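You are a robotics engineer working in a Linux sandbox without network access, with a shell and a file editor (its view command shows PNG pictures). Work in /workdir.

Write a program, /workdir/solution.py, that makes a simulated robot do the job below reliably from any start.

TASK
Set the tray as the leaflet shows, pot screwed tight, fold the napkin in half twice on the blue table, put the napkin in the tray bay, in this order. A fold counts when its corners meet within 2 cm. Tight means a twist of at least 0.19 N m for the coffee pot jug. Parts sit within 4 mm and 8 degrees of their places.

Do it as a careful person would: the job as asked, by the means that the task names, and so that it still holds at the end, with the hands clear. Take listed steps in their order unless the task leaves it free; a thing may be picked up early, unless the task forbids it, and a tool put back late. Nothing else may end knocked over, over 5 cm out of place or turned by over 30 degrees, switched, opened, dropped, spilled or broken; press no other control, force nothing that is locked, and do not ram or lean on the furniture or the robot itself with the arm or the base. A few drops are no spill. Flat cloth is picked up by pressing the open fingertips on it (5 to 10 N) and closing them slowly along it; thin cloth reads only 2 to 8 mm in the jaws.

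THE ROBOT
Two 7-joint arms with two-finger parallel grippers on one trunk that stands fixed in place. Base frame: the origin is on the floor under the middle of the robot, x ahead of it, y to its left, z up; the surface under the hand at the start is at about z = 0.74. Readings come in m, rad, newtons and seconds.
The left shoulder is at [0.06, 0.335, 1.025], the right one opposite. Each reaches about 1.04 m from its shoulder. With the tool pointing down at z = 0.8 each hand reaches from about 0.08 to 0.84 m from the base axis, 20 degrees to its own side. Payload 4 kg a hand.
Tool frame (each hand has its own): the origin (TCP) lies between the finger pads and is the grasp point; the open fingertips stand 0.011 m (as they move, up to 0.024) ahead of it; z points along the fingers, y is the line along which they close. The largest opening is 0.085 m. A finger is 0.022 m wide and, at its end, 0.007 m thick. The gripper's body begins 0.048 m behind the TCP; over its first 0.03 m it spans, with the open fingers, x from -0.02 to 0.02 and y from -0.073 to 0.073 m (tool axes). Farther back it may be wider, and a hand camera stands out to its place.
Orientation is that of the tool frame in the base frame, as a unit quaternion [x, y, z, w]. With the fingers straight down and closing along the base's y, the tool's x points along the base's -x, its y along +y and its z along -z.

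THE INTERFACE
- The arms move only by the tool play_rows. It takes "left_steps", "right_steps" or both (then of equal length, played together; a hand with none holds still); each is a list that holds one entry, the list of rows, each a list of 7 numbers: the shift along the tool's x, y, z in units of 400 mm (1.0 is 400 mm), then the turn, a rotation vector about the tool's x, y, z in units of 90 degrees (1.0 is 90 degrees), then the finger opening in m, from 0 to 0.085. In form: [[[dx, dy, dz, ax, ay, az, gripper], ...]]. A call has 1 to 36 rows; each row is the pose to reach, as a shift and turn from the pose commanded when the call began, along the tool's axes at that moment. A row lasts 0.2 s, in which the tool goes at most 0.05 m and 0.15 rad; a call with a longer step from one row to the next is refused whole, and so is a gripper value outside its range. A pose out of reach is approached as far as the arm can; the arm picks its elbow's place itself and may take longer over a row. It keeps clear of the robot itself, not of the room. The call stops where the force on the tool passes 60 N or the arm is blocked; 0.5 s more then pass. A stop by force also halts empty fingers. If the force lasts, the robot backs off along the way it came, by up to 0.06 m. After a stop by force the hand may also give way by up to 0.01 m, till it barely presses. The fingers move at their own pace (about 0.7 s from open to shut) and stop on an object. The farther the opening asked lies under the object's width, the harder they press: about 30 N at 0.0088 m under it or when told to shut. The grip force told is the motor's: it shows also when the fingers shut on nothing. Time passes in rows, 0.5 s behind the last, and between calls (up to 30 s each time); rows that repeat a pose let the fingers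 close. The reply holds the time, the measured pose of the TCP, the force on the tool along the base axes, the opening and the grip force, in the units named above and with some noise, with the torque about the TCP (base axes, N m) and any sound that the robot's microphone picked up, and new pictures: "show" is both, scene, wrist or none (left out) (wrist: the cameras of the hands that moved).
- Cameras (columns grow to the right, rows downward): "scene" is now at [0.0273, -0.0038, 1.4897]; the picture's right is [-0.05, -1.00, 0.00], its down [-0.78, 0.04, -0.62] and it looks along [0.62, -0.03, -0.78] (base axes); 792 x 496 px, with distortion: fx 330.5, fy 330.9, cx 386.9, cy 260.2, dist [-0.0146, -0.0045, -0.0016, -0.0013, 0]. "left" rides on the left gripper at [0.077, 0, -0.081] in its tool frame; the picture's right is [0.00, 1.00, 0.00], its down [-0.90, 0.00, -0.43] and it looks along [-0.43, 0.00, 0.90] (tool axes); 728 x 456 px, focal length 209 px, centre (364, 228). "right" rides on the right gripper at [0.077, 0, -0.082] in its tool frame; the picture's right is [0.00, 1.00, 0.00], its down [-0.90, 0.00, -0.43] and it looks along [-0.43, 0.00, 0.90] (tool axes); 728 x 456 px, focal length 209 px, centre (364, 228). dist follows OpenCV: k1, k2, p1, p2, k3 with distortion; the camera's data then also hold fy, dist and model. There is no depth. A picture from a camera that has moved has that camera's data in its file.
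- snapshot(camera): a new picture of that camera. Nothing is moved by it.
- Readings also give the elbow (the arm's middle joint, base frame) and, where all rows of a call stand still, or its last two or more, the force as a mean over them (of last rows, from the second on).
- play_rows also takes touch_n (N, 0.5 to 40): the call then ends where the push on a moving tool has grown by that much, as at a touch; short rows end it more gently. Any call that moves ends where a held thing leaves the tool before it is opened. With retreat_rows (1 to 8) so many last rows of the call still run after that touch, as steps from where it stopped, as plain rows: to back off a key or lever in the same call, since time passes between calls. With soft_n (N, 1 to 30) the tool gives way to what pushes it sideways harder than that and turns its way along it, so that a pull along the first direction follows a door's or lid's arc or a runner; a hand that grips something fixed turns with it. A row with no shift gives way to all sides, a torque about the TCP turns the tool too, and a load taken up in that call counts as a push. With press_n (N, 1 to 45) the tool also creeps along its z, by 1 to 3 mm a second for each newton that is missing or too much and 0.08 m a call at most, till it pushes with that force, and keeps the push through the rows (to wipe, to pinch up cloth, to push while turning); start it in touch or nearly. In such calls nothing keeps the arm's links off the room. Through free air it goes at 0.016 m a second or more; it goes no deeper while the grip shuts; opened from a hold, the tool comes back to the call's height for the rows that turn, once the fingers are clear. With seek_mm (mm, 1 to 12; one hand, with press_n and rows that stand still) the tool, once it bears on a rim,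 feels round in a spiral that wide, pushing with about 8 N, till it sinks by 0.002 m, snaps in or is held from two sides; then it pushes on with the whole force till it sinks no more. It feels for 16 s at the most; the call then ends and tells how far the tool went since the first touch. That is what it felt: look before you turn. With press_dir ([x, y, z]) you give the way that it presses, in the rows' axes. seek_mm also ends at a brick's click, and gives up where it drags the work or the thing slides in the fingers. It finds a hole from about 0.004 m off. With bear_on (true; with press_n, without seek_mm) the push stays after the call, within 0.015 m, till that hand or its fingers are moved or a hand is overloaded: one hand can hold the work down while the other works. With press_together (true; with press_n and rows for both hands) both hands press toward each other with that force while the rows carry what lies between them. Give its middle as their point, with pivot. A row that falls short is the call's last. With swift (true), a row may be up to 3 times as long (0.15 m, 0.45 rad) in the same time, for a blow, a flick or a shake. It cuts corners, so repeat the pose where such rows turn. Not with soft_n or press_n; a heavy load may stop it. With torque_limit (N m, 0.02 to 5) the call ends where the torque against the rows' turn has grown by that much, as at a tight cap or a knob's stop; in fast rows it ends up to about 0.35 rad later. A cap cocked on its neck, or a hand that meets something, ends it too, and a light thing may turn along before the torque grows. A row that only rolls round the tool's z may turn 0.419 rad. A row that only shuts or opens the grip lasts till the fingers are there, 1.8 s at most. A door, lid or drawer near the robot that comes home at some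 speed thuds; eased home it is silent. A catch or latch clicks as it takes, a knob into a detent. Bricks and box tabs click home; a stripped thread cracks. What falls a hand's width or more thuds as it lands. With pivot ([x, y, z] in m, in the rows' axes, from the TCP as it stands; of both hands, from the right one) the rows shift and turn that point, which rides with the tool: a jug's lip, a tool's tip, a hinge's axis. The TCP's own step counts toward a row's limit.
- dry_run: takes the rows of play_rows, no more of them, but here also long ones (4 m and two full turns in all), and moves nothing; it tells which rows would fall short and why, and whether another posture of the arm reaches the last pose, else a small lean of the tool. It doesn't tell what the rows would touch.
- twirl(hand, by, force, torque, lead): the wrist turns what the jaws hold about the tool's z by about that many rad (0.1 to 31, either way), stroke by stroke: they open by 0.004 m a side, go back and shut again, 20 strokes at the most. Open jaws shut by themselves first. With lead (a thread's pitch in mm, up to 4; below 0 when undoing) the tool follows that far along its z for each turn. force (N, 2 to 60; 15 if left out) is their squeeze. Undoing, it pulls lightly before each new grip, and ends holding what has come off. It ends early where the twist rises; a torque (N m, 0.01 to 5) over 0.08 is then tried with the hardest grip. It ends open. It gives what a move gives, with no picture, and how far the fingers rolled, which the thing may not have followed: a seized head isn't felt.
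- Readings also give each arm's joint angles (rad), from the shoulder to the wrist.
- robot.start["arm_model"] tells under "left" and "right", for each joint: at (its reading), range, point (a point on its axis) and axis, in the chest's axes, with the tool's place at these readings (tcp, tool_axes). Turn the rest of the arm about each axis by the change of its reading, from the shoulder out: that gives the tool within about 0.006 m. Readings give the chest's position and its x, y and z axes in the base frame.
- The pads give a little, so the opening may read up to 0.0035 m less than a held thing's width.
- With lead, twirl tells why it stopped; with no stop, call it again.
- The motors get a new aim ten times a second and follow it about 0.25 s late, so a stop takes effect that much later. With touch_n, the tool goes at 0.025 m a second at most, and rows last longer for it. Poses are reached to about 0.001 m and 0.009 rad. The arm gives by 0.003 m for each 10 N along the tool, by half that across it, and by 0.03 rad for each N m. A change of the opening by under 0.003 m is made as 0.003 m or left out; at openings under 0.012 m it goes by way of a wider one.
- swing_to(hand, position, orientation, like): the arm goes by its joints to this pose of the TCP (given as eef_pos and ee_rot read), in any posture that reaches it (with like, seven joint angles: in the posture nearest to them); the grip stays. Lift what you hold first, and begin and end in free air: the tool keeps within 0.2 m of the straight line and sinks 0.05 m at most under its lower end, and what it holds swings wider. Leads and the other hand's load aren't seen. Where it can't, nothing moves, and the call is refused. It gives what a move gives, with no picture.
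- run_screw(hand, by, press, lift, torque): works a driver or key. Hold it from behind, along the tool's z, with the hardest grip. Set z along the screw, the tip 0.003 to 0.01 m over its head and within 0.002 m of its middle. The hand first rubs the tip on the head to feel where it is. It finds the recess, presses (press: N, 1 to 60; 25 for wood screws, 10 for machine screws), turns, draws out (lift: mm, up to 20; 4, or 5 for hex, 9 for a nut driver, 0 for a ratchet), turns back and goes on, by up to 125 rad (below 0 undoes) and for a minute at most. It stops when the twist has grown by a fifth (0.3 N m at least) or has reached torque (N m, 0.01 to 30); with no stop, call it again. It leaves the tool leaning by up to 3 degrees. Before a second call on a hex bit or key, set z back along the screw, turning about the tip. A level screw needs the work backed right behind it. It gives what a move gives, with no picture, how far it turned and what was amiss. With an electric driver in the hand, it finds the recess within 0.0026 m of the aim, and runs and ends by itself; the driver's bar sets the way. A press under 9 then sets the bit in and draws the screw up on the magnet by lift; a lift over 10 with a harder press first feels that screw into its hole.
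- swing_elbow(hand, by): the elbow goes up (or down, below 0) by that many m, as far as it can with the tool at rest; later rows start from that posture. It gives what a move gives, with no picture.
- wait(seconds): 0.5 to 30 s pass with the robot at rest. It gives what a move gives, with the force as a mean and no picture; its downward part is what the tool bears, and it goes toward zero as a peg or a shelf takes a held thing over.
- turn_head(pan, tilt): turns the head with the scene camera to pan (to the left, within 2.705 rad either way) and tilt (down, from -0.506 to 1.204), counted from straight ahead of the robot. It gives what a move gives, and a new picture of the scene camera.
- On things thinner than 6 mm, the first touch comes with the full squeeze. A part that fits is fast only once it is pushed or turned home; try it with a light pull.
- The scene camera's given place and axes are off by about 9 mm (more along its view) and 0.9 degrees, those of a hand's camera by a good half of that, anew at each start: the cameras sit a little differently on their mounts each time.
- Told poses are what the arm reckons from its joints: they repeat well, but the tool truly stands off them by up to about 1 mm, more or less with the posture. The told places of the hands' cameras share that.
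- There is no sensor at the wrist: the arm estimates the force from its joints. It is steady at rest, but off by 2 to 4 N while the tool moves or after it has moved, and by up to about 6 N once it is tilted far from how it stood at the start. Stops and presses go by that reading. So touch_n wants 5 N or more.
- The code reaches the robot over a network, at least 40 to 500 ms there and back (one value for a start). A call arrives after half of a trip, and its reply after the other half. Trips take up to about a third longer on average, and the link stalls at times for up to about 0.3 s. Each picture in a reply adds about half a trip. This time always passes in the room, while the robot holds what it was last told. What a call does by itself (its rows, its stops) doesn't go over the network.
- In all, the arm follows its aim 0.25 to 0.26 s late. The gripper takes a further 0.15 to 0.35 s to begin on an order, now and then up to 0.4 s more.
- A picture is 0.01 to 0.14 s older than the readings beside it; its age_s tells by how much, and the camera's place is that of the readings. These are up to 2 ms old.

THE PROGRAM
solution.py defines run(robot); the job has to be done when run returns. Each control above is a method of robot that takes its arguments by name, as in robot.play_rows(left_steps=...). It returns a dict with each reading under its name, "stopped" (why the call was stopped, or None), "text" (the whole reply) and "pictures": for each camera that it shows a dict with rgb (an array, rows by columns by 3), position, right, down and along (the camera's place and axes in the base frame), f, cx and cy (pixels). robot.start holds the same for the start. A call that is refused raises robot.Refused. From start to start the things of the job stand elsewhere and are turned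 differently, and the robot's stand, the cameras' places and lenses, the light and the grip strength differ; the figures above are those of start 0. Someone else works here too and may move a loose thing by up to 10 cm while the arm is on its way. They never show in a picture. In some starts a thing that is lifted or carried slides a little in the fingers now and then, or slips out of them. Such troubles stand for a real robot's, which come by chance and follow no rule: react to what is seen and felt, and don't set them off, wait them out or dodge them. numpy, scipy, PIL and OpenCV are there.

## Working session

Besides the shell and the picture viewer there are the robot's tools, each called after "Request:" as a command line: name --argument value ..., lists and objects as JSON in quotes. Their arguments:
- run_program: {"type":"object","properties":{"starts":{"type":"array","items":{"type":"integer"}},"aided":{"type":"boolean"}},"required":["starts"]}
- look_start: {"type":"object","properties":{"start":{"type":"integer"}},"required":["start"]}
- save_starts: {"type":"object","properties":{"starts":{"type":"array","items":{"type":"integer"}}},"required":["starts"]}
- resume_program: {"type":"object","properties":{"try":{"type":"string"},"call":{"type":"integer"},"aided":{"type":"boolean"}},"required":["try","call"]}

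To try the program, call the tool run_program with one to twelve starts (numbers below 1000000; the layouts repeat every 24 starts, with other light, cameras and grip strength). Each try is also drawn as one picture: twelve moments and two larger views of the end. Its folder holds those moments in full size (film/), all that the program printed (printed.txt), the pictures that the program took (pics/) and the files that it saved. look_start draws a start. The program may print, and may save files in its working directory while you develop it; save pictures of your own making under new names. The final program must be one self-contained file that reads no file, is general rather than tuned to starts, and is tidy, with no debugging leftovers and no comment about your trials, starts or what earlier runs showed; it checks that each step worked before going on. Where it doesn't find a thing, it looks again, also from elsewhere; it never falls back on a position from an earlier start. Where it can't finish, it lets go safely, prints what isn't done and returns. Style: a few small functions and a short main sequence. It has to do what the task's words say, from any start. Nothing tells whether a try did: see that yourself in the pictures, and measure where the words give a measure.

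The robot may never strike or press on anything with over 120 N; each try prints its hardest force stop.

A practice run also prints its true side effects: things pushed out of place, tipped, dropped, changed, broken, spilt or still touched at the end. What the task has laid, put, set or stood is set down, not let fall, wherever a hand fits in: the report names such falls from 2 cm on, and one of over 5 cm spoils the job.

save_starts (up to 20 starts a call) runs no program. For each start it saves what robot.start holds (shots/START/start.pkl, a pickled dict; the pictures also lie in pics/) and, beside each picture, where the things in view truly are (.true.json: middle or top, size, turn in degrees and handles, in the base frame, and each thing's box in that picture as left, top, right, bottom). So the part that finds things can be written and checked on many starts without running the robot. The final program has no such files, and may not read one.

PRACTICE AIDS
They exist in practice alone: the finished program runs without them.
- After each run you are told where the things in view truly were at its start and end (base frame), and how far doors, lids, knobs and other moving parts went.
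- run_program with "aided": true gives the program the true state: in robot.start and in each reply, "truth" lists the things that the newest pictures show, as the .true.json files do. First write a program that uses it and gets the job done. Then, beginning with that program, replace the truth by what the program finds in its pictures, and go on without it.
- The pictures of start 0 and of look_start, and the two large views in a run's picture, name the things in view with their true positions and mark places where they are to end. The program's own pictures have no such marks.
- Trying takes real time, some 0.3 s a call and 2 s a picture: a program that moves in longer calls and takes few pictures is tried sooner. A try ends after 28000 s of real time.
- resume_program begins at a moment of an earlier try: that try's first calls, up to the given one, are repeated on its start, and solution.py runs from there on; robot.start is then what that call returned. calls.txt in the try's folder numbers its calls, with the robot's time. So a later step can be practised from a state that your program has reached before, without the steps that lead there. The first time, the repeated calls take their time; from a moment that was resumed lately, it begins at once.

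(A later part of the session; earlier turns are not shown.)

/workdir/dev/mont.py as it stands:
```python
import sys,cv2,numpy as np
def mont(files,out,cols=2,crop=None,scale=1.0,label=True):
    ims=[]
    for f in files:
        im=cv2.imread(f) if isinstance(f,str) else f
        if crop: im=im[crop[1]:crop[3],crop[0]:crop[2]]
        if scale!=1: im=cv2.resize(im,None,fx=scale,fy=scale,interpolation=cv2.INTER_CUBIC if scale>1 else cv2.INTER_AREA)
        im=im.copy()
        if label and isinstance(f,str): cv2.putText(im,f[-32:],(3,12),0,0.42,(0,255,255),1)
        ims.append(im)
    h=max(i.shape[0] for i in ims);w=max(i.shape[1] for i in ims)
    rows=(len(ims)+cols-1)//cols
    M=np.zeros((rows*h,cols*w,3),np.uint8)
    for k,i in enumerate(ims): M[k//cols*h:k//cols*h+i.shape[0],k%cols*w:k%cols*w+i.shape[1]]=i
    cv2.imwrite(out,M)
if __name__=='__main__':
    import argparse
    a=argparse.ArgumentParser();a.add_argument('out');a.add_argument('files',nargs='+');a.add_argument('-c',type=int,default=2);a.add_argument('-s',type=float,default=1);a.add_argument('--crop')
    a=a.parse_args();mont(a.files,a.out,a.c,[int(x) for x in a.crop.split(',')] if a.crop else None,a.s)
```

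Request:
run_program --starts '[3,27,51,5,29,53,19,43,67,91]' --aided true

```text
start 3: the program ran to its end; ended at 72 s after 19 calls; force stops 0; side effects: cafe napkin is still touched; picture: runs/031_start3/film.png
truly, at the start (base frame, m): coffee pot boiler middle [0.829, -0.126, 0.772], turned -115.0 degrees; coffee funnel middle [0.52, -0.388, 0.779], turned -96.0 degrees; filter gasket middle [0.512, -0.458, 0.762], turned -96.0 degrees; coffee pot lid middle [0.722, -0.093, 0.757], turned -93.0 degrees; demitasse middle [0.642, -0.683, 0.762], turned 11.0 degrees; demitasse middle [0.537, -0.553, 0.762], turned 161.0 degrees; blue sugar bowl middle [0.548, -0.074, 0.758], turned -85.0 degrees; sugar bowl lid middle [0.624, -0.128, 0.755], turned -107.0 degrees; coffee pot jug middle [0.529, -0.2, 0.775], turned 96.0 degrees; napkin middle [0.678, 0.186, 0.74], its own corners [[0.57, 0.38, 0.741], [0.487, 0.089, 0.741], [0.778, 0.0, 0.741], [0.86, 0.291, 0.742]], 100% lying open; blue table top [0.815, -0.15, 0.74], turned -90.0 degrees; tray bay top [0.72, -0.482, 0.745], turned -90.0 degrees; funnel rest middle [0.516, -0.423, 0.759], turned -96.0 degrees; coffee tray middle [0.72, -0.4, 0.75], turned -90.0 degrees
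truly, at the end (base frame, m): coffee pot boiler middle [0.829, -0.126, 0.772], turned -115.0 degrees; coffee funnel middle [0.52, -0.388, 0.779], turned -96.0 degrees; filter gasket middle [0.512, -0.458, 0.762], turned -96.0 degrees; coffee pot lid middle [0.722, -0.093, 0.757], turned -93.0 degrees; demitasse middle [0.642, -0.683, 0.762], turned 11.0 degrees; demitasse middle [0.537, -0.553, 0.762], turned 161.0 degrees; blue sugar bowl middle [0.548, -0.074, 0.758], turned -85.0 degrees; sugar bowl lid middle [0.624, -0.128, 0.755], turned -107.0 degrees; coffee pot jug middle [0.529, -0.2, 0.775], turned 96.0 degrees; napkin middle [0.492, 0.071, 0.742], its own corners [[0.43, 0.016, 0.78], [0.434, -0.004, 0.72], [0.438, -0.007, 0.721], [0.439, 0.02, 0.779]], 25% lying open; blue table top [0.815, -0.15, 0.74], turned -90.0 degrees; funnel rest middle [0.516, -0.423, 0.759], turned -96.0 degrees
SHORT left [-2 0 -5] [-0.33  1.06 -0.91  1.04  0.78  1.35  1.4 ]
SHORT right [-1 0 -5] [ 0.22  1.05 -0.86  1.03  0.67  1.14  0.36]
F1 w=[24 24] [6 -6 -1][6 -7 -1] top=0.761
VAR 0 overhang [29 35 26 32]
scoop [19] [458 292 747] [ 0.87  1.25 -0.83  1.16  1.59  1.14  2.91]
REACH left [576 28 803] [734]
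REACH left [577 24 793] [735]
REACH left [577 21 783] [737]
REACH left [578 21 777] [737]
flipped [29 19] S=50 a[2 -8 -2 7] b[10 -8 -12 10] [ 0.63  0.95 -0.67  1.86  1.5   1.1  -0.93] [ 0.44  1.51  0.17  0.06 -0.4   2.03 -2.05]
REACH left [575 21 776] [737]
REACH left [575 21 776] [737]
REACH left [575 21 776] [737]
REACH left [575 21 776] [737]
REACH left [580 21 786] [743]
REACH left [586 21 796] [748]
REACH left [592 21 807] [754]
REACH left [592 21 837] [757]
REACH left [592 21 867] [761]
SHORT left [-12 1 -85] [ 0.43  1.51  0.22  0.04 -0.44  2.04 -2.05]
SHORT right [10 -2 -79] [ 0.64  0.93 -0.69  1.86  1.47  1.11 -0.91]
S=64 a[-5 -1 3 4] b[10 -10 -13 14] 0.78 overhang [35 31 27 26] [780 720 721 779]

start 27: the program ran to its end; ended at 83 s after 19 calls; force stops 0; side effects: cafe napkin is still touched; picture: runs/031_start27/film.png
truly, at the start (base frame, m): coffee pot boiler middle [0.829, -0.126, 0.772], turned -115.0 degrees; coffee funnel middle [0.52, -0.388, 0.779], turned -96.0 degrees; filter gasket middle [0.512, -0.458, 0.762], turned -96.0 degrees; coffee pot lid middle [0.722, -0.093, 0.757], turned -93.0 degrees; demitasse middle [0.642, -0.683, 0.762], turned 11.0 degrees; demitasse middle [0.537, -0.553, 0.762], turned 161.0 degrees; blue sugar bowl middle [0.548, -0.074, 0.758], turned -85.0 degrees; sugar bowl lid middle [0.624, -0.128, 0.755], turned -107.0 degrees; coffee pot jug middle [0.529, -0.2, 0.775], turned 96.0 degrees; napkin middle [0.678, 0.186, 0.74], its own corners [[0.57, 0.38, 0.741], [0.487, 0.089, 0.741], [0.778, 0.0, 0.741], [0.86, 0.291, 0.742]], 100% lying open; blue table top [0.815, -0.15, 0.74], turned -90.0 degrees; tray bay top [0.72, -0.482, 0.745], turned -90.0 degrees; funnel rest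 middle [0.516, -0.423, 0.759], turned -96.0 degrees; coffee tray middle [0.72, -0.4, 0.75], turned -90.0 degrees
truly, at the end (base frame, m): coffee pot boiler middle [0.829, -0.126, 0.772], turned -115.0 degrees; coffee funnel middle [0.52, -0.388, 0.779], turned -96.0 degrees; filter gasket middle [0.512, -0.458, 0.762], turned -96.0 degrees; coffee pot lid middle [0.722, -0.093, 0.757], turned -93.0 degrees; demitasse middle [0.642, -0.683, 0.762], turned 11.0 degrees; demitasse middle [0.537, -0.553, 0.762], turned 161.0 degrees; blue sugar bowl middle [0.548, -0.074, 0.758], turned -85.0 degrees; sugar bowl lid middle [0.624, -0.128, 0.755], turned -107.0 degrees; coffee pot jug middle [0.529, -0.2, 0.775], turned 96.0 degrees; napkin middle [0.504, 0.062, 0.744], its own corners [[0.43, 0.014, 0.778], [0.424, 0.012, 0.728], [0.427, 0.007, 0.724], [0.438, 0.011, 0.775]], 26% lying open; blue table top [0.815, -0.15, 0.74], turned -90.0 degrees; funnel rest middle [0.516, -0.423, 0.759], turned -96.0 degrees
SHORT left [0 1 -5] [-0.33  1.08 -0.92  1.02  0.8   1.37  1.41]
F1 w=[21 21] [4 -5 -3][6 -6 -2] top=0.761
VAR 1 overhang [29 33 26 32]
SHORT right [4 1 2] [ 0.85  1.26 -0.86  1.16  1.62  1.15  2.92]
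scoop [21] [460 291 747] [ 0.85  1.26 -0.86  1.16  1.62  1.15  2.92]
REACH left [577 28 788] [734]
REACH left [577 18 777] [738]
SHORT left [-4 -1 -2] [ 0.45  1.52  0.4   0.04 -0.63  2.05 -2.06]
flipped [21 21] S=52 a[6 -10 -8 11] b[6 -1 -6 1] [ 0.63  0.95 -0.67  1.86  1.51  1.1  -0.93] [ 0.45  1.52  0.4   0.04 -0.63  2.05 -2.06]
REACH left [573 17 775] [738]
REACH left [573 17 775] [738]
REACH left [573 17 775] [738]
REACH left [573 17 775] [738]
REACH left [578 17 785] [743]
REACH left [584 17 795] [749]
REACH left [590 17 806] [755]
REACH left [590 17 836] [757]
REACH left [590 17 866] [761]
SHORT left [-12 2 -86] [ 0.44  1.52  0.4   0.02 -0.63  2.05 -2.06]
SHORT right [10 -2 -80] [ 0.63  0.93 -0.69  1.86  1.47  1.1  -0.91]
S=55 a[0 -6 -3 8] b[3 1 -4 0] 0.778 overhang [35 41 38 27] [778 728 724 775]

start 51: the program ran to its end; ended at 71 s after 19 calls; force stops 0; side effects: cafe napkin is still touched; picture: runs/031_start51/film.png
truly, at the start (base frame, m): coffee pot boiler middle [0.829, -0.125, 0.772], turned -115.0 degrees; coffee funnel middle [0.52, -0.388, 0.779], turned -96.0 degrees; filter gasket middle [0.512, -0.458, 0.762], turned -96.0 degrees; coffee pot lid middle [0.722, -0.093, 0.757], turned -93.0 degrees; demitasse middle [0.642, -0.683, 0.762], turned 11.0 degrees; demitasse middle [0.537, -0.553, 0.762], turned 161.0 degrees; blue sugar bowl middle [0.548, -0.074, 0.758], turned -85.0 degrees; sugar bowl lid middle [0.624, -0.128, 0.755], turned -107.0 degrees; coffee pot jug middle [0.529, -0.2, 0.775], turned 96.0 degrees; napkin middle [0.677, 0.186, 0.74], its own corners [[0.57, 0.38, 0.741], [0.487, 0.089, 0.741], [0.778, 0.001, 0.741], [0.86, 0.291, 0.742]], 100% lying open; blue table top [0.815, -0.15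, 0.74], turned -90.0 degrees; tray bay top [0.72, -0.482, 0.745], turned -90.0 degrees; funnel rest middle [0.516, -0.423, 0.759], turned -96.0 degrees; coffee tray middle [0.72, -0.4, 0.75], turned -90.0 degrees
truly, at the end (base frame, m): coffee pot boiler middle [0.829, -0.125, 0.772], turned -115.0 degrees; coffee funnel middle [0.52, -0.388, 0.779], turned -96.0 degrees; filter gasket middle [0.512, -0.458, 0.762], turned -96.0 degrees; coffee pot lid middle [0.722, -0.093, 0.757], turned -93.0 degrees; demitasse middle [0.642, -0.683, 0.762], turned 11.0 degrees; demitasse middle [0.537, -0.553, 0.762], turned 161.0 degrees; blue sugar bowl middle [0.548, -0.074, 0.758], turned -85.0 degrees; sugar bowl lid middle [0.624, -0.128, 0.755], turned -107.0 degrees; coffee pot jug middle [0.529, -0.2, 0.775], turned 96.0 degrees; napkin middle [0.501, 0.066, 0.745], its own corners [[0.437, 0.014, 0.78], [0.43, -0.006, 0.731], [0.434, -0.008, 0.727], [0.448, 0.008, 0.776]], 26% lying open; blue table top [0.815, -0.15, 0.74], turned -90.0 degrees; funnel rest middle [0.516, -0.423, 0.759], turned -96.0 degrees
SHORT left [-1 0 -5] [-0.34  1.07 -0.93  1.03  0.8   1.36  1.4 ]
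SHORT right [0 -1 -4] [ 0.23  1.06 -0.85  1.03  0.66  1.14  0.36]
F1 w=[24 19] [3 -4 -4][5 -6 -2] top=0.76
VAR 1 overhang [29 32 27 32]
SHORT right [4 -1 3] [ 0.86  1.25 -0.84  1.17  1.61  1.15  2.91]
scoop [29] [460 289 748] [ 0.86  1.25 -0.84  1.17  1.61  1.15  2.91]
REACH left [577 26 788] [734]
REACH left [577 16 777] [739]
flipped [35 19] S=64 a[3 -8 -4 9] b[15 -11 -13 8] [ 0.62  0.96 -0.68  1.85  1.51  1.11 -0.92] [ 0.46  1.51  0.57  0.06 -0.79  2.04 -2.05]
REACH left [575 16 775] [737]
REACH left [575 16 775] [737]
REACH left [574 16 775] [737]
REACH left [574 16 775] [737]
REACH left [580 16 785] [743]
REACH left [586 16 795] [748]
REACH left [591 16 805] [754]
REACH left [591 16 835] [757]
REACH left [591 16 865] [761]
SHORT left [-13 0 -85] [ 0.45  1.51  0.56  0.04 -0.78  2.04 -2.05]
SHORT right [10 -2 -78] [ 0.63  0.94 -0.7   1.85  1.47  1.12 -0.89]
S=57 a[-1 -7 -3 11] b[12 -8 -10 6] 0.782 overhang [29 35 31 17] [780 731 727 776]

start 5: the program ran to its end; ended at 104 s after 31 calls; force stops 0; side effects: none; picture: runs/031_start5/film.png
truly, at the start (base frame, m): coffee pot boiler middle [0.7, -0.075, 0.772], turned -90.0 degrees; coffee funnel middle [0.425, -0.244, 0.779], turned -86.0 degrees; filter gasket middle [0.43, -0.314, 0.762], turned -86.0 degrees; coffee pot lid middle [0.603, -0.097, 0.757], turned -91.0 degrees; demitasse middle [0.455, -0.478, 0.762], turned -108.0 degrees; demitasse middle [0.472, -0.629, 0.762], turned 56.0 degrees; blue sugar bowl middle [0.847, -0.047, 0.758], turned 162.0 degrees; sugar bowl lid middle [0.548, -0.012, 0.755], turned -84.0 degrees; coffee pot jug middle [0.41, -0.106, 0.775], turned 100.0 degrees; napkin middle [0.571, 0.205, 0.74], its own corners [[0.374, 0.306, 0.741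], [0.467, 0.019, 0.741], [0.758, 0.108, 0.741], [0.664, 0.395, 0.742]], 100% lying open; tray bay top [0.62, -0.432, 0.745], turned -90.0 degrees; funnel rest middle [0.427, -0.279, 0.759], turned -86.0 degrees; coffee tray middle [0.62, -0.35, 0.75], turned -90.0 degrees; coffee tray leaflet middle [0.889, -0.34, 0.873], turned -96.0 degrees
truly, at the end (base frame, m): coffee pot boiler middle [0.7, -0.075, 0.772], turned -90.0 degrees; coffee funnel middle [0.425, -0.244, 0.779], turned -86.0 degrees; filter gasket middle [0.43, -0.314, 0.762], turned -86.0 degrees; coffee pot lid middle [0.603, -0.097, 0.757], turned -91.0 degrees; demitasse middle [0.455, -0.478, 0.762], turned -108.0 degrees; demitasse middle [0.472, -0.629, 0.762], turned 56.0 degrees; blue sugar bowl middle [0.847, -0.047, 0.758], turned 162.0 degrees; sugar bowl lid middle [0.548, -0.012, 0.755], turned -84.0 degrees; coffee pot jug middle [0.41, -0.106, 0.775], turned 100.0 degrees; napkin middle [0.609, -0.443, 0.753], its own corners [[0.535, -0.517, 0.751], [0.535, -0.512, 0.747], [0.539, -0.515, 0.747], [0.541, -0.502, 0.756]], 25% lying open; blue table top [0.715, -0.1, 0.74], turned -90.0 degrees; tray bay top [0.62, -0.432, 0.745], turned -90.0 degrees; coffee tray middle [0.62, -0.35, 0.75], turned -90.0 degrees; funnel rest middle [0.427, -0.279, 0.759], turned -86.0 degrees; coffee tray leaflet middle [0.889, -0.34, 0.873], turned -96.0 degrees
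SHORT right [-1 -1 -6] [ 0.34  1.04 -0.62  0.93  0.36  1.21  1.09]
F1 w=[32 36] [4 -6 -5][7 -8 -1] top=0.761
VAR 0 overhang [30 34 18 25]
scoop [36] [358 293 746] [ 1.02  1.18 -0.74  1.3   1.53  1.15  2.7 ]
flipped [28 32] S=50 a[3 -5 -2 5] b[14 -6 -12 3] [ 1.    0.84 -0.44  1.97  1.31  0.97 -1.1 ] [ 0.5   1.1   0.02  1.03 -0.24  1.47 -1.96]
S=17 a[-1 -3 0 4] b[0 1 -4 4] 0.784 overhang [33 35 32 28] [735 734 731 746]
scoop [32] [352 27 748] [ 0.23  1.23 -1.17  2.41  2.24  1.3  -0.51]
SHORT right [2 1 -4] [ 0.15  0.87 -1.57  1.51  1.21  1.36  0.62]
hang [32] S=10 a[-2 0 1 1] b[-3 4 -1 0] [1047 1043 1038 1040]
bay S=17 a[-6 -2 -1 9] b[-2 1 -4 5] 0.783 [-83 -80 750]

start 29: the program ran to its end; ended at 101 s after 31 calls; force stops 0; side effects: none; picture: runs/031_start29/film.png
truly, at the start (base frame, m): coffee pot boiler middle [0.7, -0.075, 0.772], turned -90.0 degrees; coffee funnel middle [0.425, -0.244, 0.779], turned -86.0 degrees; filter gasket middle [0.43, -0.314, 0.762], turned -86.0 degrees; coffee pot lid middle [0.603, -0.097, 0.757], turned -91.0 degrees; demitasse middle [0.455, -0.478, 0.762], turned -108.0 degrees; demitasse middle [0.472, -0.63, 0.762], turned 56.0 degrees; blue sugar bowl middle [0.847, -0.047, 0.758], turned 162.0 degrees; sugar bowl lid middle [0.548, -0.012, 0.755], turned -84.0 degrees; coffee pot jug middle [0.41, -0.106, 0.775], turned 100.0 degrees; napkin middle [0.571, 0.205, 0.74], its own corners [[0.374, 0.306, 0.741], [0.467, 0.019, 0.741], [0.758, 0.107, 0.741], [0.664, 0.394, 0.742]], 100% lying open; tray bay top [0.62, -0.432, 0.745], turned -90.0 degrees; funnel rest middle [0.427, -0.279, 0.759], turned -86.0 degrees; coffee tray middle [0.62, -0.35, 0.75], turned -90.0 degrees
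truly, at the end (base frame, m): coffee pot boiler middle [0.7, -0.075, 0.772], turned -90.0 degrees; coffee funnel middle [0.425, -0.244, 0.779], turned -86.0 degrees; filter gasket middle [0.43, -0.314, 0.762], turned -86.0 degrees; coffee pot lid middle [0.603, -0.097, 0.757], turned -91.0 degrees; demitasse middle [0.455, -0.478, 0.762], turned -108.0 degrees; demitasse middle [0.472, -0.63, 0.762], turned 56.0 degrees; blue sugar bowl middle [0.847, -0.047, 0.758], turned 162.0 degrees; sugar bowl lid middle [0.548, -0.012, 0.755], turned -84.0 degrees; coffee pot jug middle [0.41, -0.106, 0.775], turned 100.0 degrees; napkin middle [0.603, -0.437, 0.752], its own corners [[0.53, -0.514, 0.747], [0.529, -0.505, 0.747], [0.535, -0.502, 0.747], [0.534, -0.503, 0.753]], 26% lying open; blue table top [0.715, -0.1, 0.74], turned -90.0 degrees; tray bay top [0.62, -0.432, 0.745], turned -90.0 degrees; coffee tray middle [0.62, -0.35, 0.75], turned -90.0 degrees; funnel rest middle [0.427, -0.279, 0.759], turned -86.0 degrees; coffee tray leaflet middle [0.889, -0.34, 0.873], turned -96.0 degrees
SHORT left [-1 1 -4] [-0.52  0.66 -0.77  1.8   0.57  0.92  0.75]
SHORT right [0 -1 -7] [ 0.34  1.04 -0.63  0.94  0.37  1.21  1.09]
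F1 w=[32 25] [3 -4 -5][8 -5 0] top=0.76
VAR 0 overhang [31 34 22 30]
SHORT right [3 0 4] [ 0.98  1.19 -0.76  1.19  1.5   1.15  2.84]
scoop [21] [357 293 746] [ 1.03  1.18 -0.74  1.3   1.52  1.16  2.7 ]
SHORT left [-4 -1 -1] [ 0.5   1.1   0.02  1.03 -0.26  1.48 -1.97]
SHORT right [3 -2 -2] [ 1.    0.85 -0.44  1.98  1.32  0.97 -1.12]
flipped [21 25] S=46 a[2 -6 -4 8] b[7 -5 -7 5] [ 1.    0.85 -0.44  1.98  1.32  0.97 -1.12] [ 0.5   1.1   0.02  1.03 -0.26  1.48 -1.97]
SHORT right [-4 2 -1] [ 0.97  0.65 -0.54  1.94  1.1   1.09 -0.89]
S=16 a[1 -3 -1 2] b[-5 3 2 -1] 0.766 overhang [29 33 31 28] [726 725 724 739]
scoop [32] [353 14 748] [ 0.2   1.24 -1.18  2.44  2.26  1.3  -0.51]
SHORT right [1 2 -5] [ 0.11  0.86 -1.58  1.54  1.2   1.35  0.63]
hang [32] S=18 a[-2 0 3 0] b[-7 6 3 -3] [1046 1041 1032 1043]
bay S=13 a[-7 -2 5 4] b[-4 3 1 1] 0.775 [-88 -74 748]

start 53: the program ran to its end; ended at 112 s after 31 calls; force stops 0; side effects: none; picture: runs/031_start53/film.png
truly, at the start (base frame, m): coffee pot boiler middle [0.7, -0.075, 0.772], turned -90.0 degrees; coffee funnel middle [0.425, -0.244, 0.779], turned -86.0 degrees; filter gasket middle [0.43, -0.314, 0.762], turned -86.0 degrees; coffee pot lid middle [0.603, -0.097, 0.757], turned -91.0 degrees; demitasse middle [0.455, -0.478, 0.762], turned -108.0 degrees; demitasse middle [0.472, -0.63, 0.762], turned 56.0 degrees; blue sugar bowl middle [0.847, -0.047, 0.758], turned 162.0 degrees; sugar bowl lid middle [0.548, -0.012, 0.755], turned -84.0 degrees; coffee pot jug middle [0.41, -0.106, 0.775], turned 100.0 degrees; napkin middle [0.571, 0.205, 0.74], its own corners [[0.374, 0.306, 0.741], [0.467, 0.019, 0.741], [0.758, 0.107, 0.741], [0.664, 0.394, 0.742]], 100% lying open;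 blue table top [0.715, -0.1, 0.74], turned -90.0 degrees; tray bay top [0.62, -0.432, 0.745], turned -90.0 degrees; coffee tray middle [0.62, -0.35, 0.75], turned -90.0 degrees; funnel rest middle [0.427, -0.279, 0.759], turned -86.0 degrees; coffee tray leaflet middle [0.889, -0.34, 0.873], turned -96.0 degrees
truly, at the end (base frame, m): coffee pot boiler middle [0.7, -0.075, 0.772], turned -90.0 degrees; coffee funnel middle [0.425, -0.244, 0.779], turned -86.0 degrees; filter gasket middle [0.43, -0.314, 0.762], turned -86.0 degrees; coffee pot lid middle [0.603, -0.097, 0.757], turned -91.0 degrees; demitasse middle [0.455, -0.478, 0.762], turned -108.0 degrees; demitasse middle [0.472, -0.63, 0.762], turned 56.0 degrees; blue sugar bowl middle [0.847, -0.047, 0.758], turned 162.0 degrees; sugar bowl lid middle [0.548, -0.012, 0.755], turned -84.0 degrees; coffee pot jug middle [0.41, -0.106, 0.775], turned 100.0 degrees; napkin middle [0.606, -0.45, 0.75], its own corners [[0.528, -0.51, 0.747], [0.538, -0.508, 0.747], [0.542, -0.51, 0.747], [0.54, -0.526, 0.747]], 26% lying open; blue table top [0.715, -0.1, 0.74], turned -90.0 degrees; tray bay top [0.62, -0.432, 0.745], turned -90.0 degrees; coffee tray middle [0.62, -0.35, 0.75], turned -90.0 degrees; funnel rest middle [0.427, -0.279, 0.759], turned -86.0 degrees; coffee tray leaflet middle [0.889, -0.34, 0.873], turned -96.0 degrees
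SHORT left [-1 0 -5] [-0.52  0.66 -0.77  1.8   0.57  0.91  0.75]
SHORT right [1 -1 -6] [ 0.35  1.04 -0.61  0.93  0.35  1.22  1.1 ]
F1 w=[23 19] [3 -5 -6][6 -7 -1] top=0.761
VAR 0 overhang [30 33 26 32]
SHORT right [4 0 2] [ 1.02  1.18 -0.76  1.29  1.52  1.17  2.72]
scoop [23] [360 291 747] [ 1.02  1.18 -0.76  1.29  1.52  1.17  2.72]
SHORT left [-4 -1 0] [ 0.5   1.12  0.01  1.   -0.24  1.49 -1.99]
flipped [23 19] S=50 a[4 -7 -5 9] b[7 -3 -8 4] [ 0.97  0.84 -0.44  1.99  1.34  0.97 -1.11] [ 0.5   1.12  0.01  1.   -0.24  1.49 -1.99]
S=32 a[-8 1 3 3] b[4 4 -1 -6] 0.769 overhang [45 36 34 34] [757 732 727 748]
scoop [49] [348 22 748] [ 0.22  1.24 -1.18  2.42  2.23  1.31 -0.51]
hang [42] S=25 a[-2 2 3 -3] b[8 6 1 -14] [1047 1038 1035 1054]
bay S=20 a[-4 4 6 -6] b[9 3 -1 -11] 0.771 [-83 -82 747]

start 19: the program ran to its end; ended at 109 s after 31 calls; force stops 0; side effects: none; picture: runs/031_start19/film.png
truly, at the start (base frame, m): coffee pot boiler middle [0.836, -0.073, 0.772], turned -102.0 degrees; coffee funnel middle [0.496, -0.315, 0.779], turned -97.0 degrees; filter gasket middle [0.487, -0.384, 0.762], turned -97.0 degrees; coffee pot lid middle [0.714, -0.078, 0.757], turned -68.0 degrees; demitasse middle [0.477, -0.476, 0.762], turned 150.0 degrees; demitasse middle [0.616, -0.626, 0.762], turned 51.0 degrees; blue sugar bowl middle [0.471, -0.034, 0.758], turned -80.0 degrees; sugar bowl lid middle [0.579, -0.07, 0.755], turned -172.0 degrees; coffee pot jug middle [0.487, -0.141, 0.775], turned 89.0 degrees; napkin middle [0.606, 0.219, 0.74], its own corners [[0.447, 0.374, 0.741], [0.452, 0.071, 0.741], [0.755, 0.07, 0.741], [0.751, 0.372, 0.742]], 100% lying open; blue table top [0.765, -0.1, 0.74], turned -90.0 degrees; tray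 bay top [0.67, -0.432, 0.745], turned -90.0 degrees; funnel rest middle [0.491, -0.35, 0.759], turned -97.0 degrees; coffee tray middle [0.67, -0.35, 0.75], turned -90.0 degrees
truly, at the end (base frame, m): coffee pot boiler middle [0.836, -0.073, 0.772], turned -102.0 degrees; coffee funnel middle [0.496, -0.315, 0.779], turned -97.0 degrees; filter gasket middle [0.487, -0.384, 0.762], turned -97.0 degrees; coffee pot lid middle [0.714, -0.078, 0.757], turned -68.0 degrees; demitasse middle [0.477, -0.476, 0.762], turned 150.0 degrees; demitasse middle [0.616, -0.626, 0.762], turned 51.0 degrees; blue sugar bowl middle [0.471, -0.034, 0.758], turned -80.0 degrees; sugar bowl lid middle [0.579, -0.07, 0.755], turned -172.0 degrees; coffee pot jug middle [0.487, -0.141, 0.775], turned 89.0 degrees; napkin middle [0.66, -0.45, 0.753], its own corners [[0.581, -0.508, 0.748], [0.587, -0.507, 0.747], [0.591, -0.51, 0.747], [0.59, -0.524, 0.747]], 24% lying open; blue table top [0.765, -0.1, 0.74], turned -90.0 degrees; tray bay top [0.67, -0.432, 0.745], turned -90.0 degrees; coffee tray middle [0.67, -0.35, 0.75], turned -90.0 degrees; funnel rest middle [0.491, -0.35, 0.759], turned -97.0 degrees
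SHORT left [0 1 -6] [-0.56  0.86 -0.91  1.52  0.72  1.12  1.04]
SHORT right [0 -2 -6] [ 0.22  1.13 -1.06  1.03  0.82  1.23  0.52]
F1 w=[19 19] [3 -5 -4][6 -6 0] top=0.761
VAR 0 overhang [30 33 27 33]
scoop [19] [406 289 744] [ 0.92  1.23 -0.83  1.25  1.6   1.17  2.8 ]
SHORT left [-4 -2 -1] [ 0.44  1.24 -0.12  0.72 -0.13  1.64 -2.05]
flipped [19 19] S=50 a[6 -9 -8 10] b[3 1 -4 2] [ 0.75  0.92 -0.64  1.93  1.46  1.1  -1.05] [ 0.44  1.24 -0.12  0.72 -0.13  1.64 -2.05]
S=26 a[-5 1 2 1] b[4 5 0 -8] 0.771 overhang [43 37 36 37] [752 731 727 744]
scoop [53] [397 25 747] [ 0.1   1.23 -1.17  2.33  2.25  1.17 -0.34]
hang [43] S=25 a[-1 2 2 -3] b[6 6 1 -12] [1044 1036 1034 1053]
bay S=18 a[-2 3 4 -6] b[7 4 -1 -10] 0.782 [-83 -80 747]

start 43: the program crashed; ended at 61 s after 16 calls; force stops 0; side effects: cafe napkin is still touched; picture: runs/031_start43/film.png
truly, at the start (base frame, m): coffee pot boiler middle [0.836, -0.073, 0.772], turned -102.0 degrees; coffee funnel middle [0.496, -0.315, 0.779], turned -97.0 degrees; filter gasket middle [0.487, -0.384, 0.762], turned -97.0 degrees; coffee pot lid middle [0.714, -0.078, 0.757], turned -68.0 degrees; demitasse middle [0.477, -0.476, 0.762], turned 150.0 degrees; demitasse middle [0.616, -0.626, 0.762], turned 51.0 degrees; blue sugar bowl middle [0.471, -0.034, 0.758], turned -80.0 degrees; sugar bowl lid middle [0.579, -0.07, 0.755], turned -172.0 degrees; coffee pot jug middle [0.487, -0.141, 0.775], turned 89.0 degrees; napkin middle [0.606, 0.219, 0.74], its own corners [[0.447, 0.374, 0.741], [0.452, 0.071, 0.741], [0.755, 0.07, 0.741], [0.751, 0.372, 0.742]], 100% lying open; blue table top [0.765, -0.1, 0.74], turned -90.0 degrees; tray bay top [0.67, -0.432, 0.745], turned -90.0 degrees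; funnel rest middle [0.491, -0.35, 0.759], turned -97.0 degrees; coffee tray middle [0.67, -0.35, 0.75], turned -90.0 degrees
truly, at the end (base frame, m): coffee pot boiler middle [0.836, -0.073, 0.772], turned -102.0 degrees; coffee funnel middle [0.496, -0.315, 0.779], turned -97.0 degrees; filter gasket middle [0.487, -0.384, 0.762], turned -97.0 degrees; demitasse middle [0.477, -0.476, 0.762], turned 150.0 degrees; demitasse middle [0.616, -0.626, 0.762], turned 51.0 degrees; blue sugar bowl middle [0.471, -0.034, 0.758], turned -80.0 degrees; coffee pot jug middle [0.487, -0.141, 0.775], turned 89.0 degrees; napkin middle [0.453, 0.149, 0.742], its own corners [[0.389, 0.291, 0.774], [0.382, 0.005, 0.729], [0.385, 0.001, 0.725], [0.395, 0.286, 0.766]], 49% lying open; tray bay top [0.67, -0.432, 0.745], turned -90.0 degrees
F1 w=[20 24] [3 -5 -4][7 -5 -1] top=0.76
VAR 2 overhang [30 33 26 33]
scoop [20] [409 291 746] [ 0.96  1.18 -0.71  1.25  1.51  1.09  2.8 ]
Traceback (most recent call last):
  File "solution.py", line 114, in run
    D, z = TN(flip(arms, ends, [frame(Y, -0.5 * X), frame(np.cross(UP, hd(-0.25)), 0.6 * hd(-0.25))], var, show='wrist')); print('flipped', mm([L.w * 10, A.w * 10]), rep(D, X), np.round(A.q, 2), np.round(L.q, 2))
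              ~~~~^^^^^^^^^^^^^^^^^^^^^^^^^^^^^^^^^^^^^^^^^^^^^^^^^^^^^^^^^^^^^^^^^^^^^^^^^^^^^^^^^^^^^^^^^^^^^^^^^^^^^^
  File "solution.py", line 102, in flip
    return play(arms, rows, **kw)
  File "solution.py", line 38, in play
    r = arms[0].robot.play_rows(**{A.name + '_steps': [x] for A, x in zip(arms, rows)}, **kw)
Refused: row 9 steps farther than a row can; nothing moved

start 67: the program ran to its end; ended at 110 s after 31 calls; force stops 0; side effects: none; picture: runs/031_start67/film.png
truly, at the start (base frame, m): coffee pot boiler middle [0.836, -0.073, 0.772], turned -102.0 degrees; coffee funnel middle [0.496, -0.315, 0.779], turned -97.0 degrees; filter gasket middle [0.487, -0.384, 0.762], turned -97.0 degrees; coffee pot lid middle [0.714, -0.078, 0.757], turned -68.0 degrees; demitasse middle [0.477, -0.476, 0.762], turned 150.0 degrees; demitasse middle [0.616, -0.626, 0.762], turned 51.0 degrees; blue sugar bowl middle [0.471, -0.034, 0.758], turned -80.0 degrees; sugar bowl lid middle [0.579, -0.07, 0.755], turned -172.0 degrees; coffee pot jug middle [0.487, -0.141, 0.775], turned 89.0 degrees; napkin middle [0.606, 0.219, 0.74], its own corners [[0.447, 0.374, 0.741], [0.452, 0.071, 0.741], [0.755, 0.07, 0.741], [0.751, 0.372, 0.742]], 100% lying open; blue table top [0.765, -0.1, 0.74], turned -90.0 degrees; tray bay top [0.67, -0.432, 0.745], turned -90.0 degrees; funnel rest middle [0.491, -0.35, 0.759], turned -97.0 degrees; coffee tray middle [0.67, -0.35, 0.75], turned -90.0 degrees
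truly, at the end (base frame, m): coffee pot boiler middle [0.836, -0.073, 0.772], turned -102.0 degrees; coffee funnel middle [0.496, -0.315, 0.779], turned -97.0 degrees; filter gasket middle [0.487, -0.384, 0.762], turned -97.0 degrees; coffee pot lid middle [0.714, -0.078, 0.757], turned -68.0 degrees; demitasse middle [0.477, -0.476, 0.762], turned 150.0 degrees; demitasse middle [0.616, -0.626, 0.762], turned 51.0 degrees; blue sugar bowl middle [0.471, -0.034, 0.758], turned -80.0 degrees; sugar bowl lid middle [0.579, -0.07, 0.755], turned -172.0 degrees; coffee pot jug middle [0.487, -0.141, 0.775], turned 89.0 degrees; napkin middle [0.652, -0.438, 0.752], its own corners [[0.577, -0.516, 0.747], [0.576, -0.503, 0.748], [0.583, -0.502, 0.747], [0.582, -0.502, 0.752]], 26% lying open; blue table top [0.765, -0.1, 0.74], turned -90.0 degrees; tray bay top [0.67, -0.432, 0.745], turned -90.0 degrees; coffee tray middle [0.67, -0.35, 0.75], turned -90.0 degrees; funnel rest middle [0.491, -0.35, 0.759], turned -97.0 degrees
SHORT right [1 -2 -5] [ 0.22  1.13 -1.06  1.03  0.82  1.24  0.53]
F1 w=[24 36] [5 -6 -1][6 -7 -1] top=0.761
VAR 0 overhang [29 34 26 32]
scoop [36] [409 289 746] [ 0.96  1.19 -0.73  1.25  1.52  1.1   2.8 ]
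flipped [27 20] S=45 a[3 -8 -3 8] b[2 -2 -5 6] [ 0.89  0.85 -0.41  1.94  1.37  0.92 -1.01] [ 0.43  1.24 -0.12  0.71 -0.12  1.64 -2.05]
S=20 a[0 -4 2 3] b[-6 4 0 1] 0.759 overhang [33 37 31 30] [730 730 730 749]
SHORT right [2 1 4] [ 0.06  1.22 -1.17  2.33  2.25  1.15 -0.32]
scoop [32] [404 16 749] [ 0.06  1.22 -1.17  2.33  2.25  1.15 -0.32]
SHORT right [1 1 -5] [ 0.11  0.88 -1.5   1.41  1.17  1.32  0.77]
hang [32] S=19 a[-4 0 3 0] b[-7 7 2 -2] [1049 1042 1033 1042]
bay S=16 a[-9 -1 5 4] b[-6 4 0 1] 0.777 [-91 -74 748]

start 91: the program crashed; ended at 53 s after 16 calls; force stops 0; side effects: cafe napkin is still touched; picture: runs/031_start91/film.png
truly, at the start (base frame, m): coffee pot boiler middle [0.836, -0.073, 0.772], turned -102.0 degrees; coffee funnel middle [0.496, -0.315, 0.779], turned -97.0 degrees; filter gasket middle [0.487, -0.384, 0.762], turned -97.0 degrees; coffee pot lid middle [0.714, -0.078, 0.757], turned -68.0 degrees; demitasse middle [0.477, -0.476, 0.762], turned 150.0 degrees; demitasse middle [0.617, -0.626, 0.762], turned 51.0 degrees; blue sugar bowl middle [0.471, -0.034, 0.758], turned -80.0 degrees; sugar bowl lid middle [0.579, -0.07, 0.755], turned -172.0 degrees; coffee pot jug middle [0.487, -0.141, 0.775], turned 89.0 degrees; napkin middle [0.606, 0.219, 0.74], its own corners [[0.447, 0.374, 0.741], [0.452, 0.072, 0.741], [0.755, 0.07, 0.741], [0.751, 0.372, 0.742]], 100% lying open; blue table top [0.765, -0.1, 0.74], turned -90.0 degrees; tray bay top [0.67, -0.432, 0.745], turned -90.0 degrees; funnel rest middle [0.491, -0.35, 0.759], turned -97.0 degrees; coffee tray middle [0.67, -0.35, 0.75], turned -90.0 degrees
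truly, at the end (base frame, m): coffee pot boiler middle [0.836, -0.073, 0.772], turned -102.0 degrees; coffee funnel middle [0.496, -0.315, 0.779], turned -97.0 degrees; filter gasket middle [0.487, -0.384, 0.762], turned -97.0 degrees; demitasse middle [0.477, -0.476, 0.762], turned 150.0 degrees; demitasse middle [0.617, -0.626, 0.762], turned 51.0 degrees; blue sugar bowl middle [0.471, -0.034, 0.758], turned -80.0 degrees; coffee pot jug middle [0.487, -0.141, 0.775], turned 89.0 degrees; napkin middle [0.453, 0.148, 0.742], its own corners [[0.388, 0.296, 0.769], [0.382, 0.004, 0.731], [0.385, -0.001, 0.726], [0.392, 0.286, 0.766]], 50% lying open; tray bay top [0.67, -0.432, 0.745], turned -90.0 degrees
SHORT left [-1 0 -5] [-0.55  0.86 -0.91  1.53  0.72  1.12  1.05]
SHORT right [0 -2 -6] [ 0.22  1.14 -1.07  1.03  0.83  1.24  0.53]
F1 w=[35 40] [3 -6 -4][6 -6 -1] top=0.761
VAR 2 overhang [30 33 26 32]
scoop [24] [406 291 745] [ 0.96  1.19 -0.73  1.24  1.51  1.1   2.8 ]
Traceback (most recent call last):
  File "solution.py", line 114, in run
    D, z = TN(flip(arms, ends, [frame(Y, -0.5 * X), frame(np.cross(UP, hd(-0.25)), 0.6 * hd(-0.25))], var, show='wrist')); print('flipped', mm([L.w * 10, A.w * 10]), rep(D, X), np.round(A.q, 2), np.round(L.q, 2))
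              ~~~~^^^^^^^^^^^^^^^^^^^^^^^^^^^^^^^^^^^^^^^^^^^^^^^^^^^^^^^^^^^^^^^^^^^^^^^^^^^^^^^^^^^^^^^^^^^^^^^^^^^^^^
  File "solution.py", line 102, in flip
    return play(arms, rows, **kw)
  File "solution.py", line 38, in play
    r = arms[0].robot.play_rows(**{A.name + '_steps': [x] for A, x in zip(arms, rows)}, **kw)
Refused: row 9 steps farther than a row can; nothing moved
```

```bash
cd /workdir; ls runs/031_start53/pics/*.png; python3 dev/mont.py v/a.png $(for s in 53 19 5 29; do ls runs/031_start$s/pics/*left.png | sed -n '2,3p'; ls runs/031_start$s/pics/*right.png | tail -1; done) -c 3 -s 0.8
```

```text
runs/031_start53/pics/000_left.png
runs/031_start53/pics/000_right.png
runs/031_start53/pics/000_scene.png
runs/031_start53/pics/005_scene.png
runs/031_start53/pics/014_scene.png
runs/031_start53/pics/022_left.png
runs/031_start53/pics/022_right.png
runs/031_start53/pics/027_left.png
runs/031_start53/pics/032_right.png
runs/031_start53/pics/033_right.png
runs/031_start53/pics/035_scene.png
runs/031_start53/pics/036_scene.png
runs/031_start53/pics/043_right.png
```

View /workdir/v/a.png

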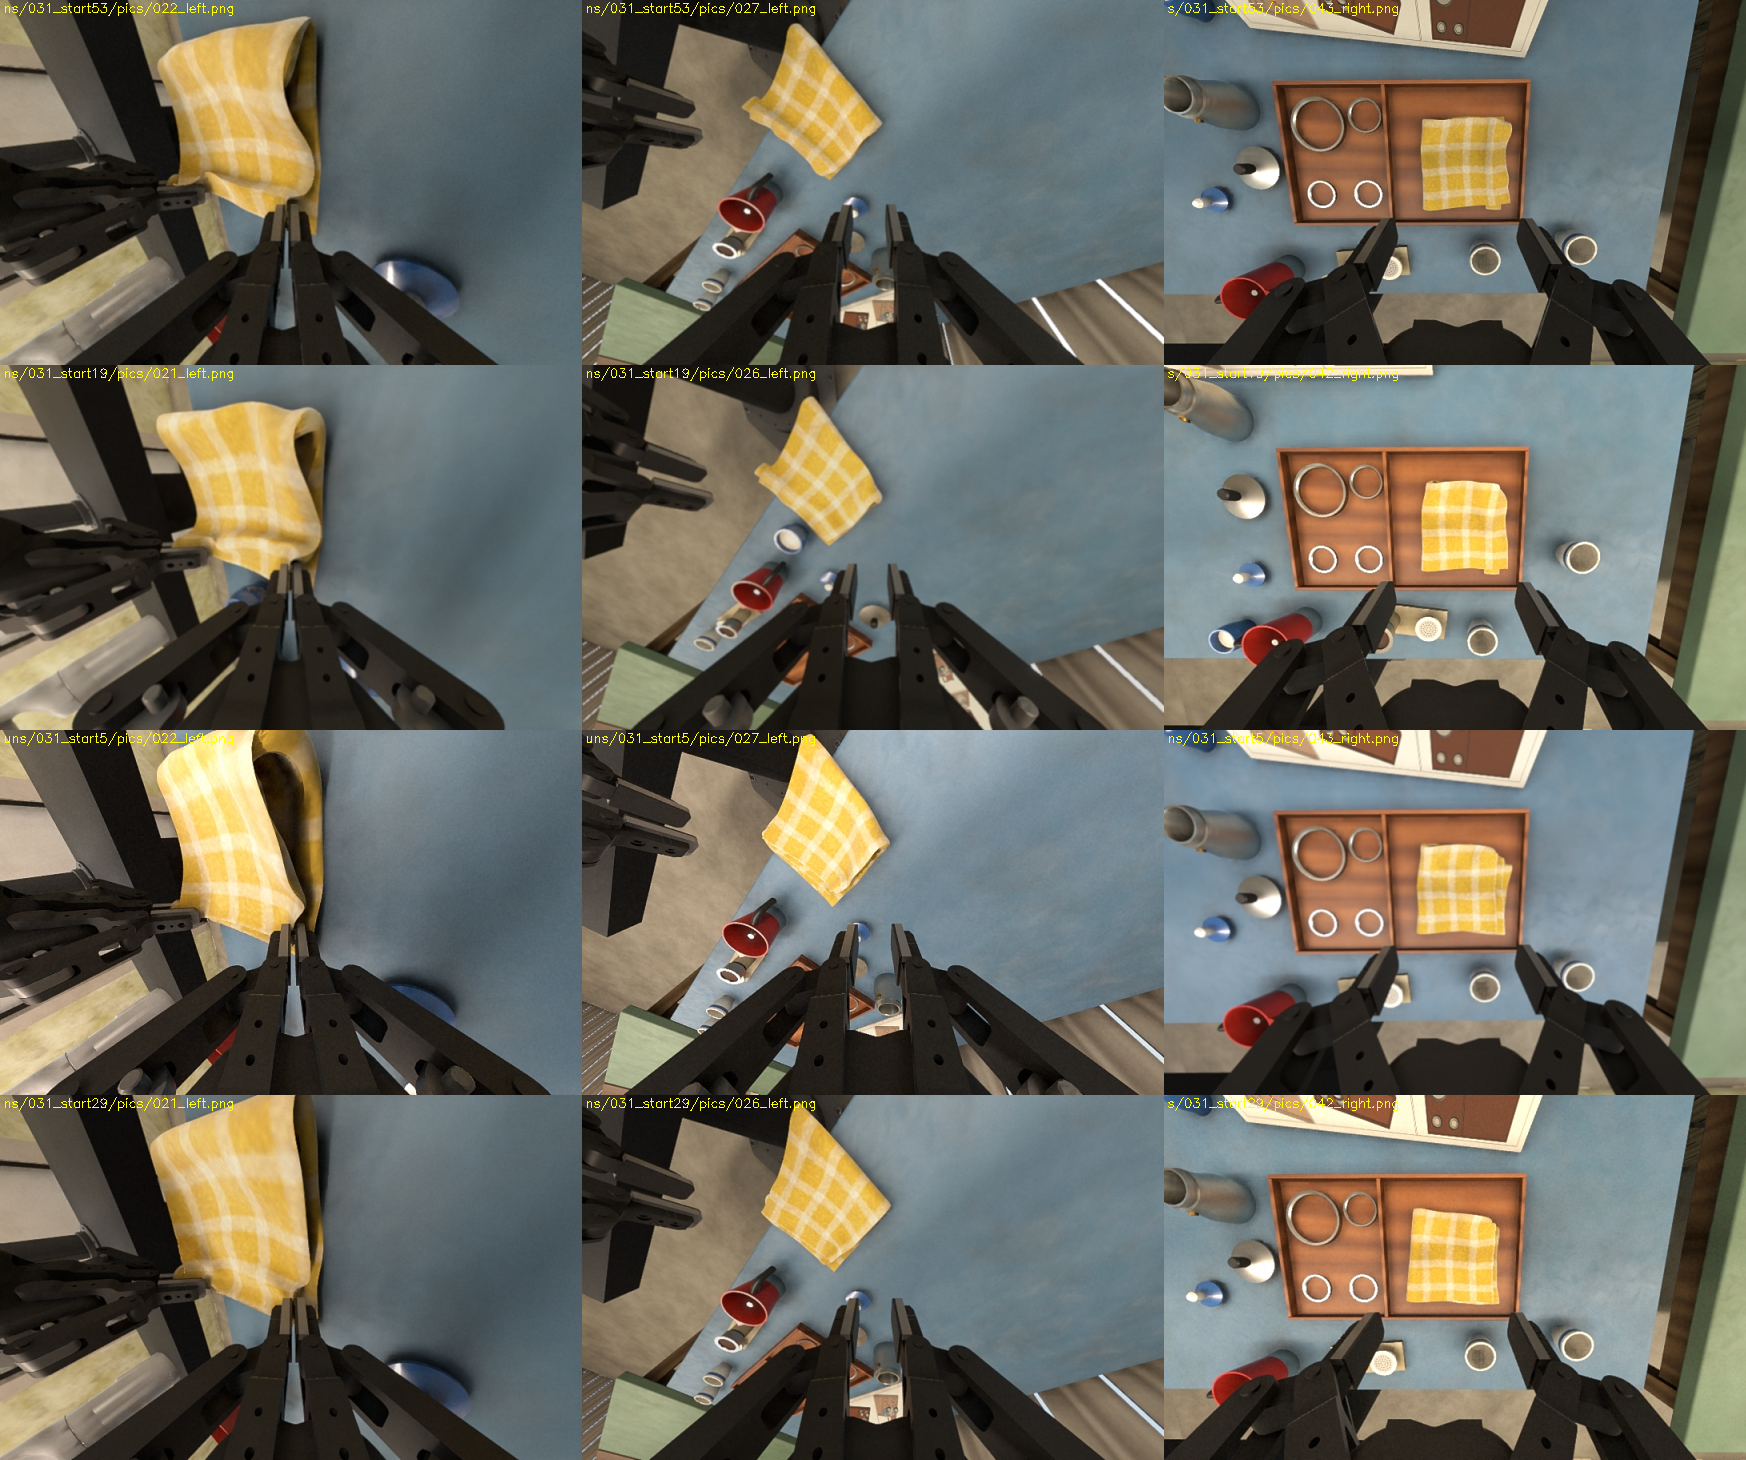

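```bash
cd /workdir; python3 dev/mont.py v/a.png $(for s in 27 51 3 67 53 19; do ls runs/031_start$s/pics/*left.png | sed -n '2p'; ls runs/031_start$s/pics/*right.png | sed -n '2p'; done) -c 4 -s 1 --crop 130,0,600,330
```

```text
(no output)
```

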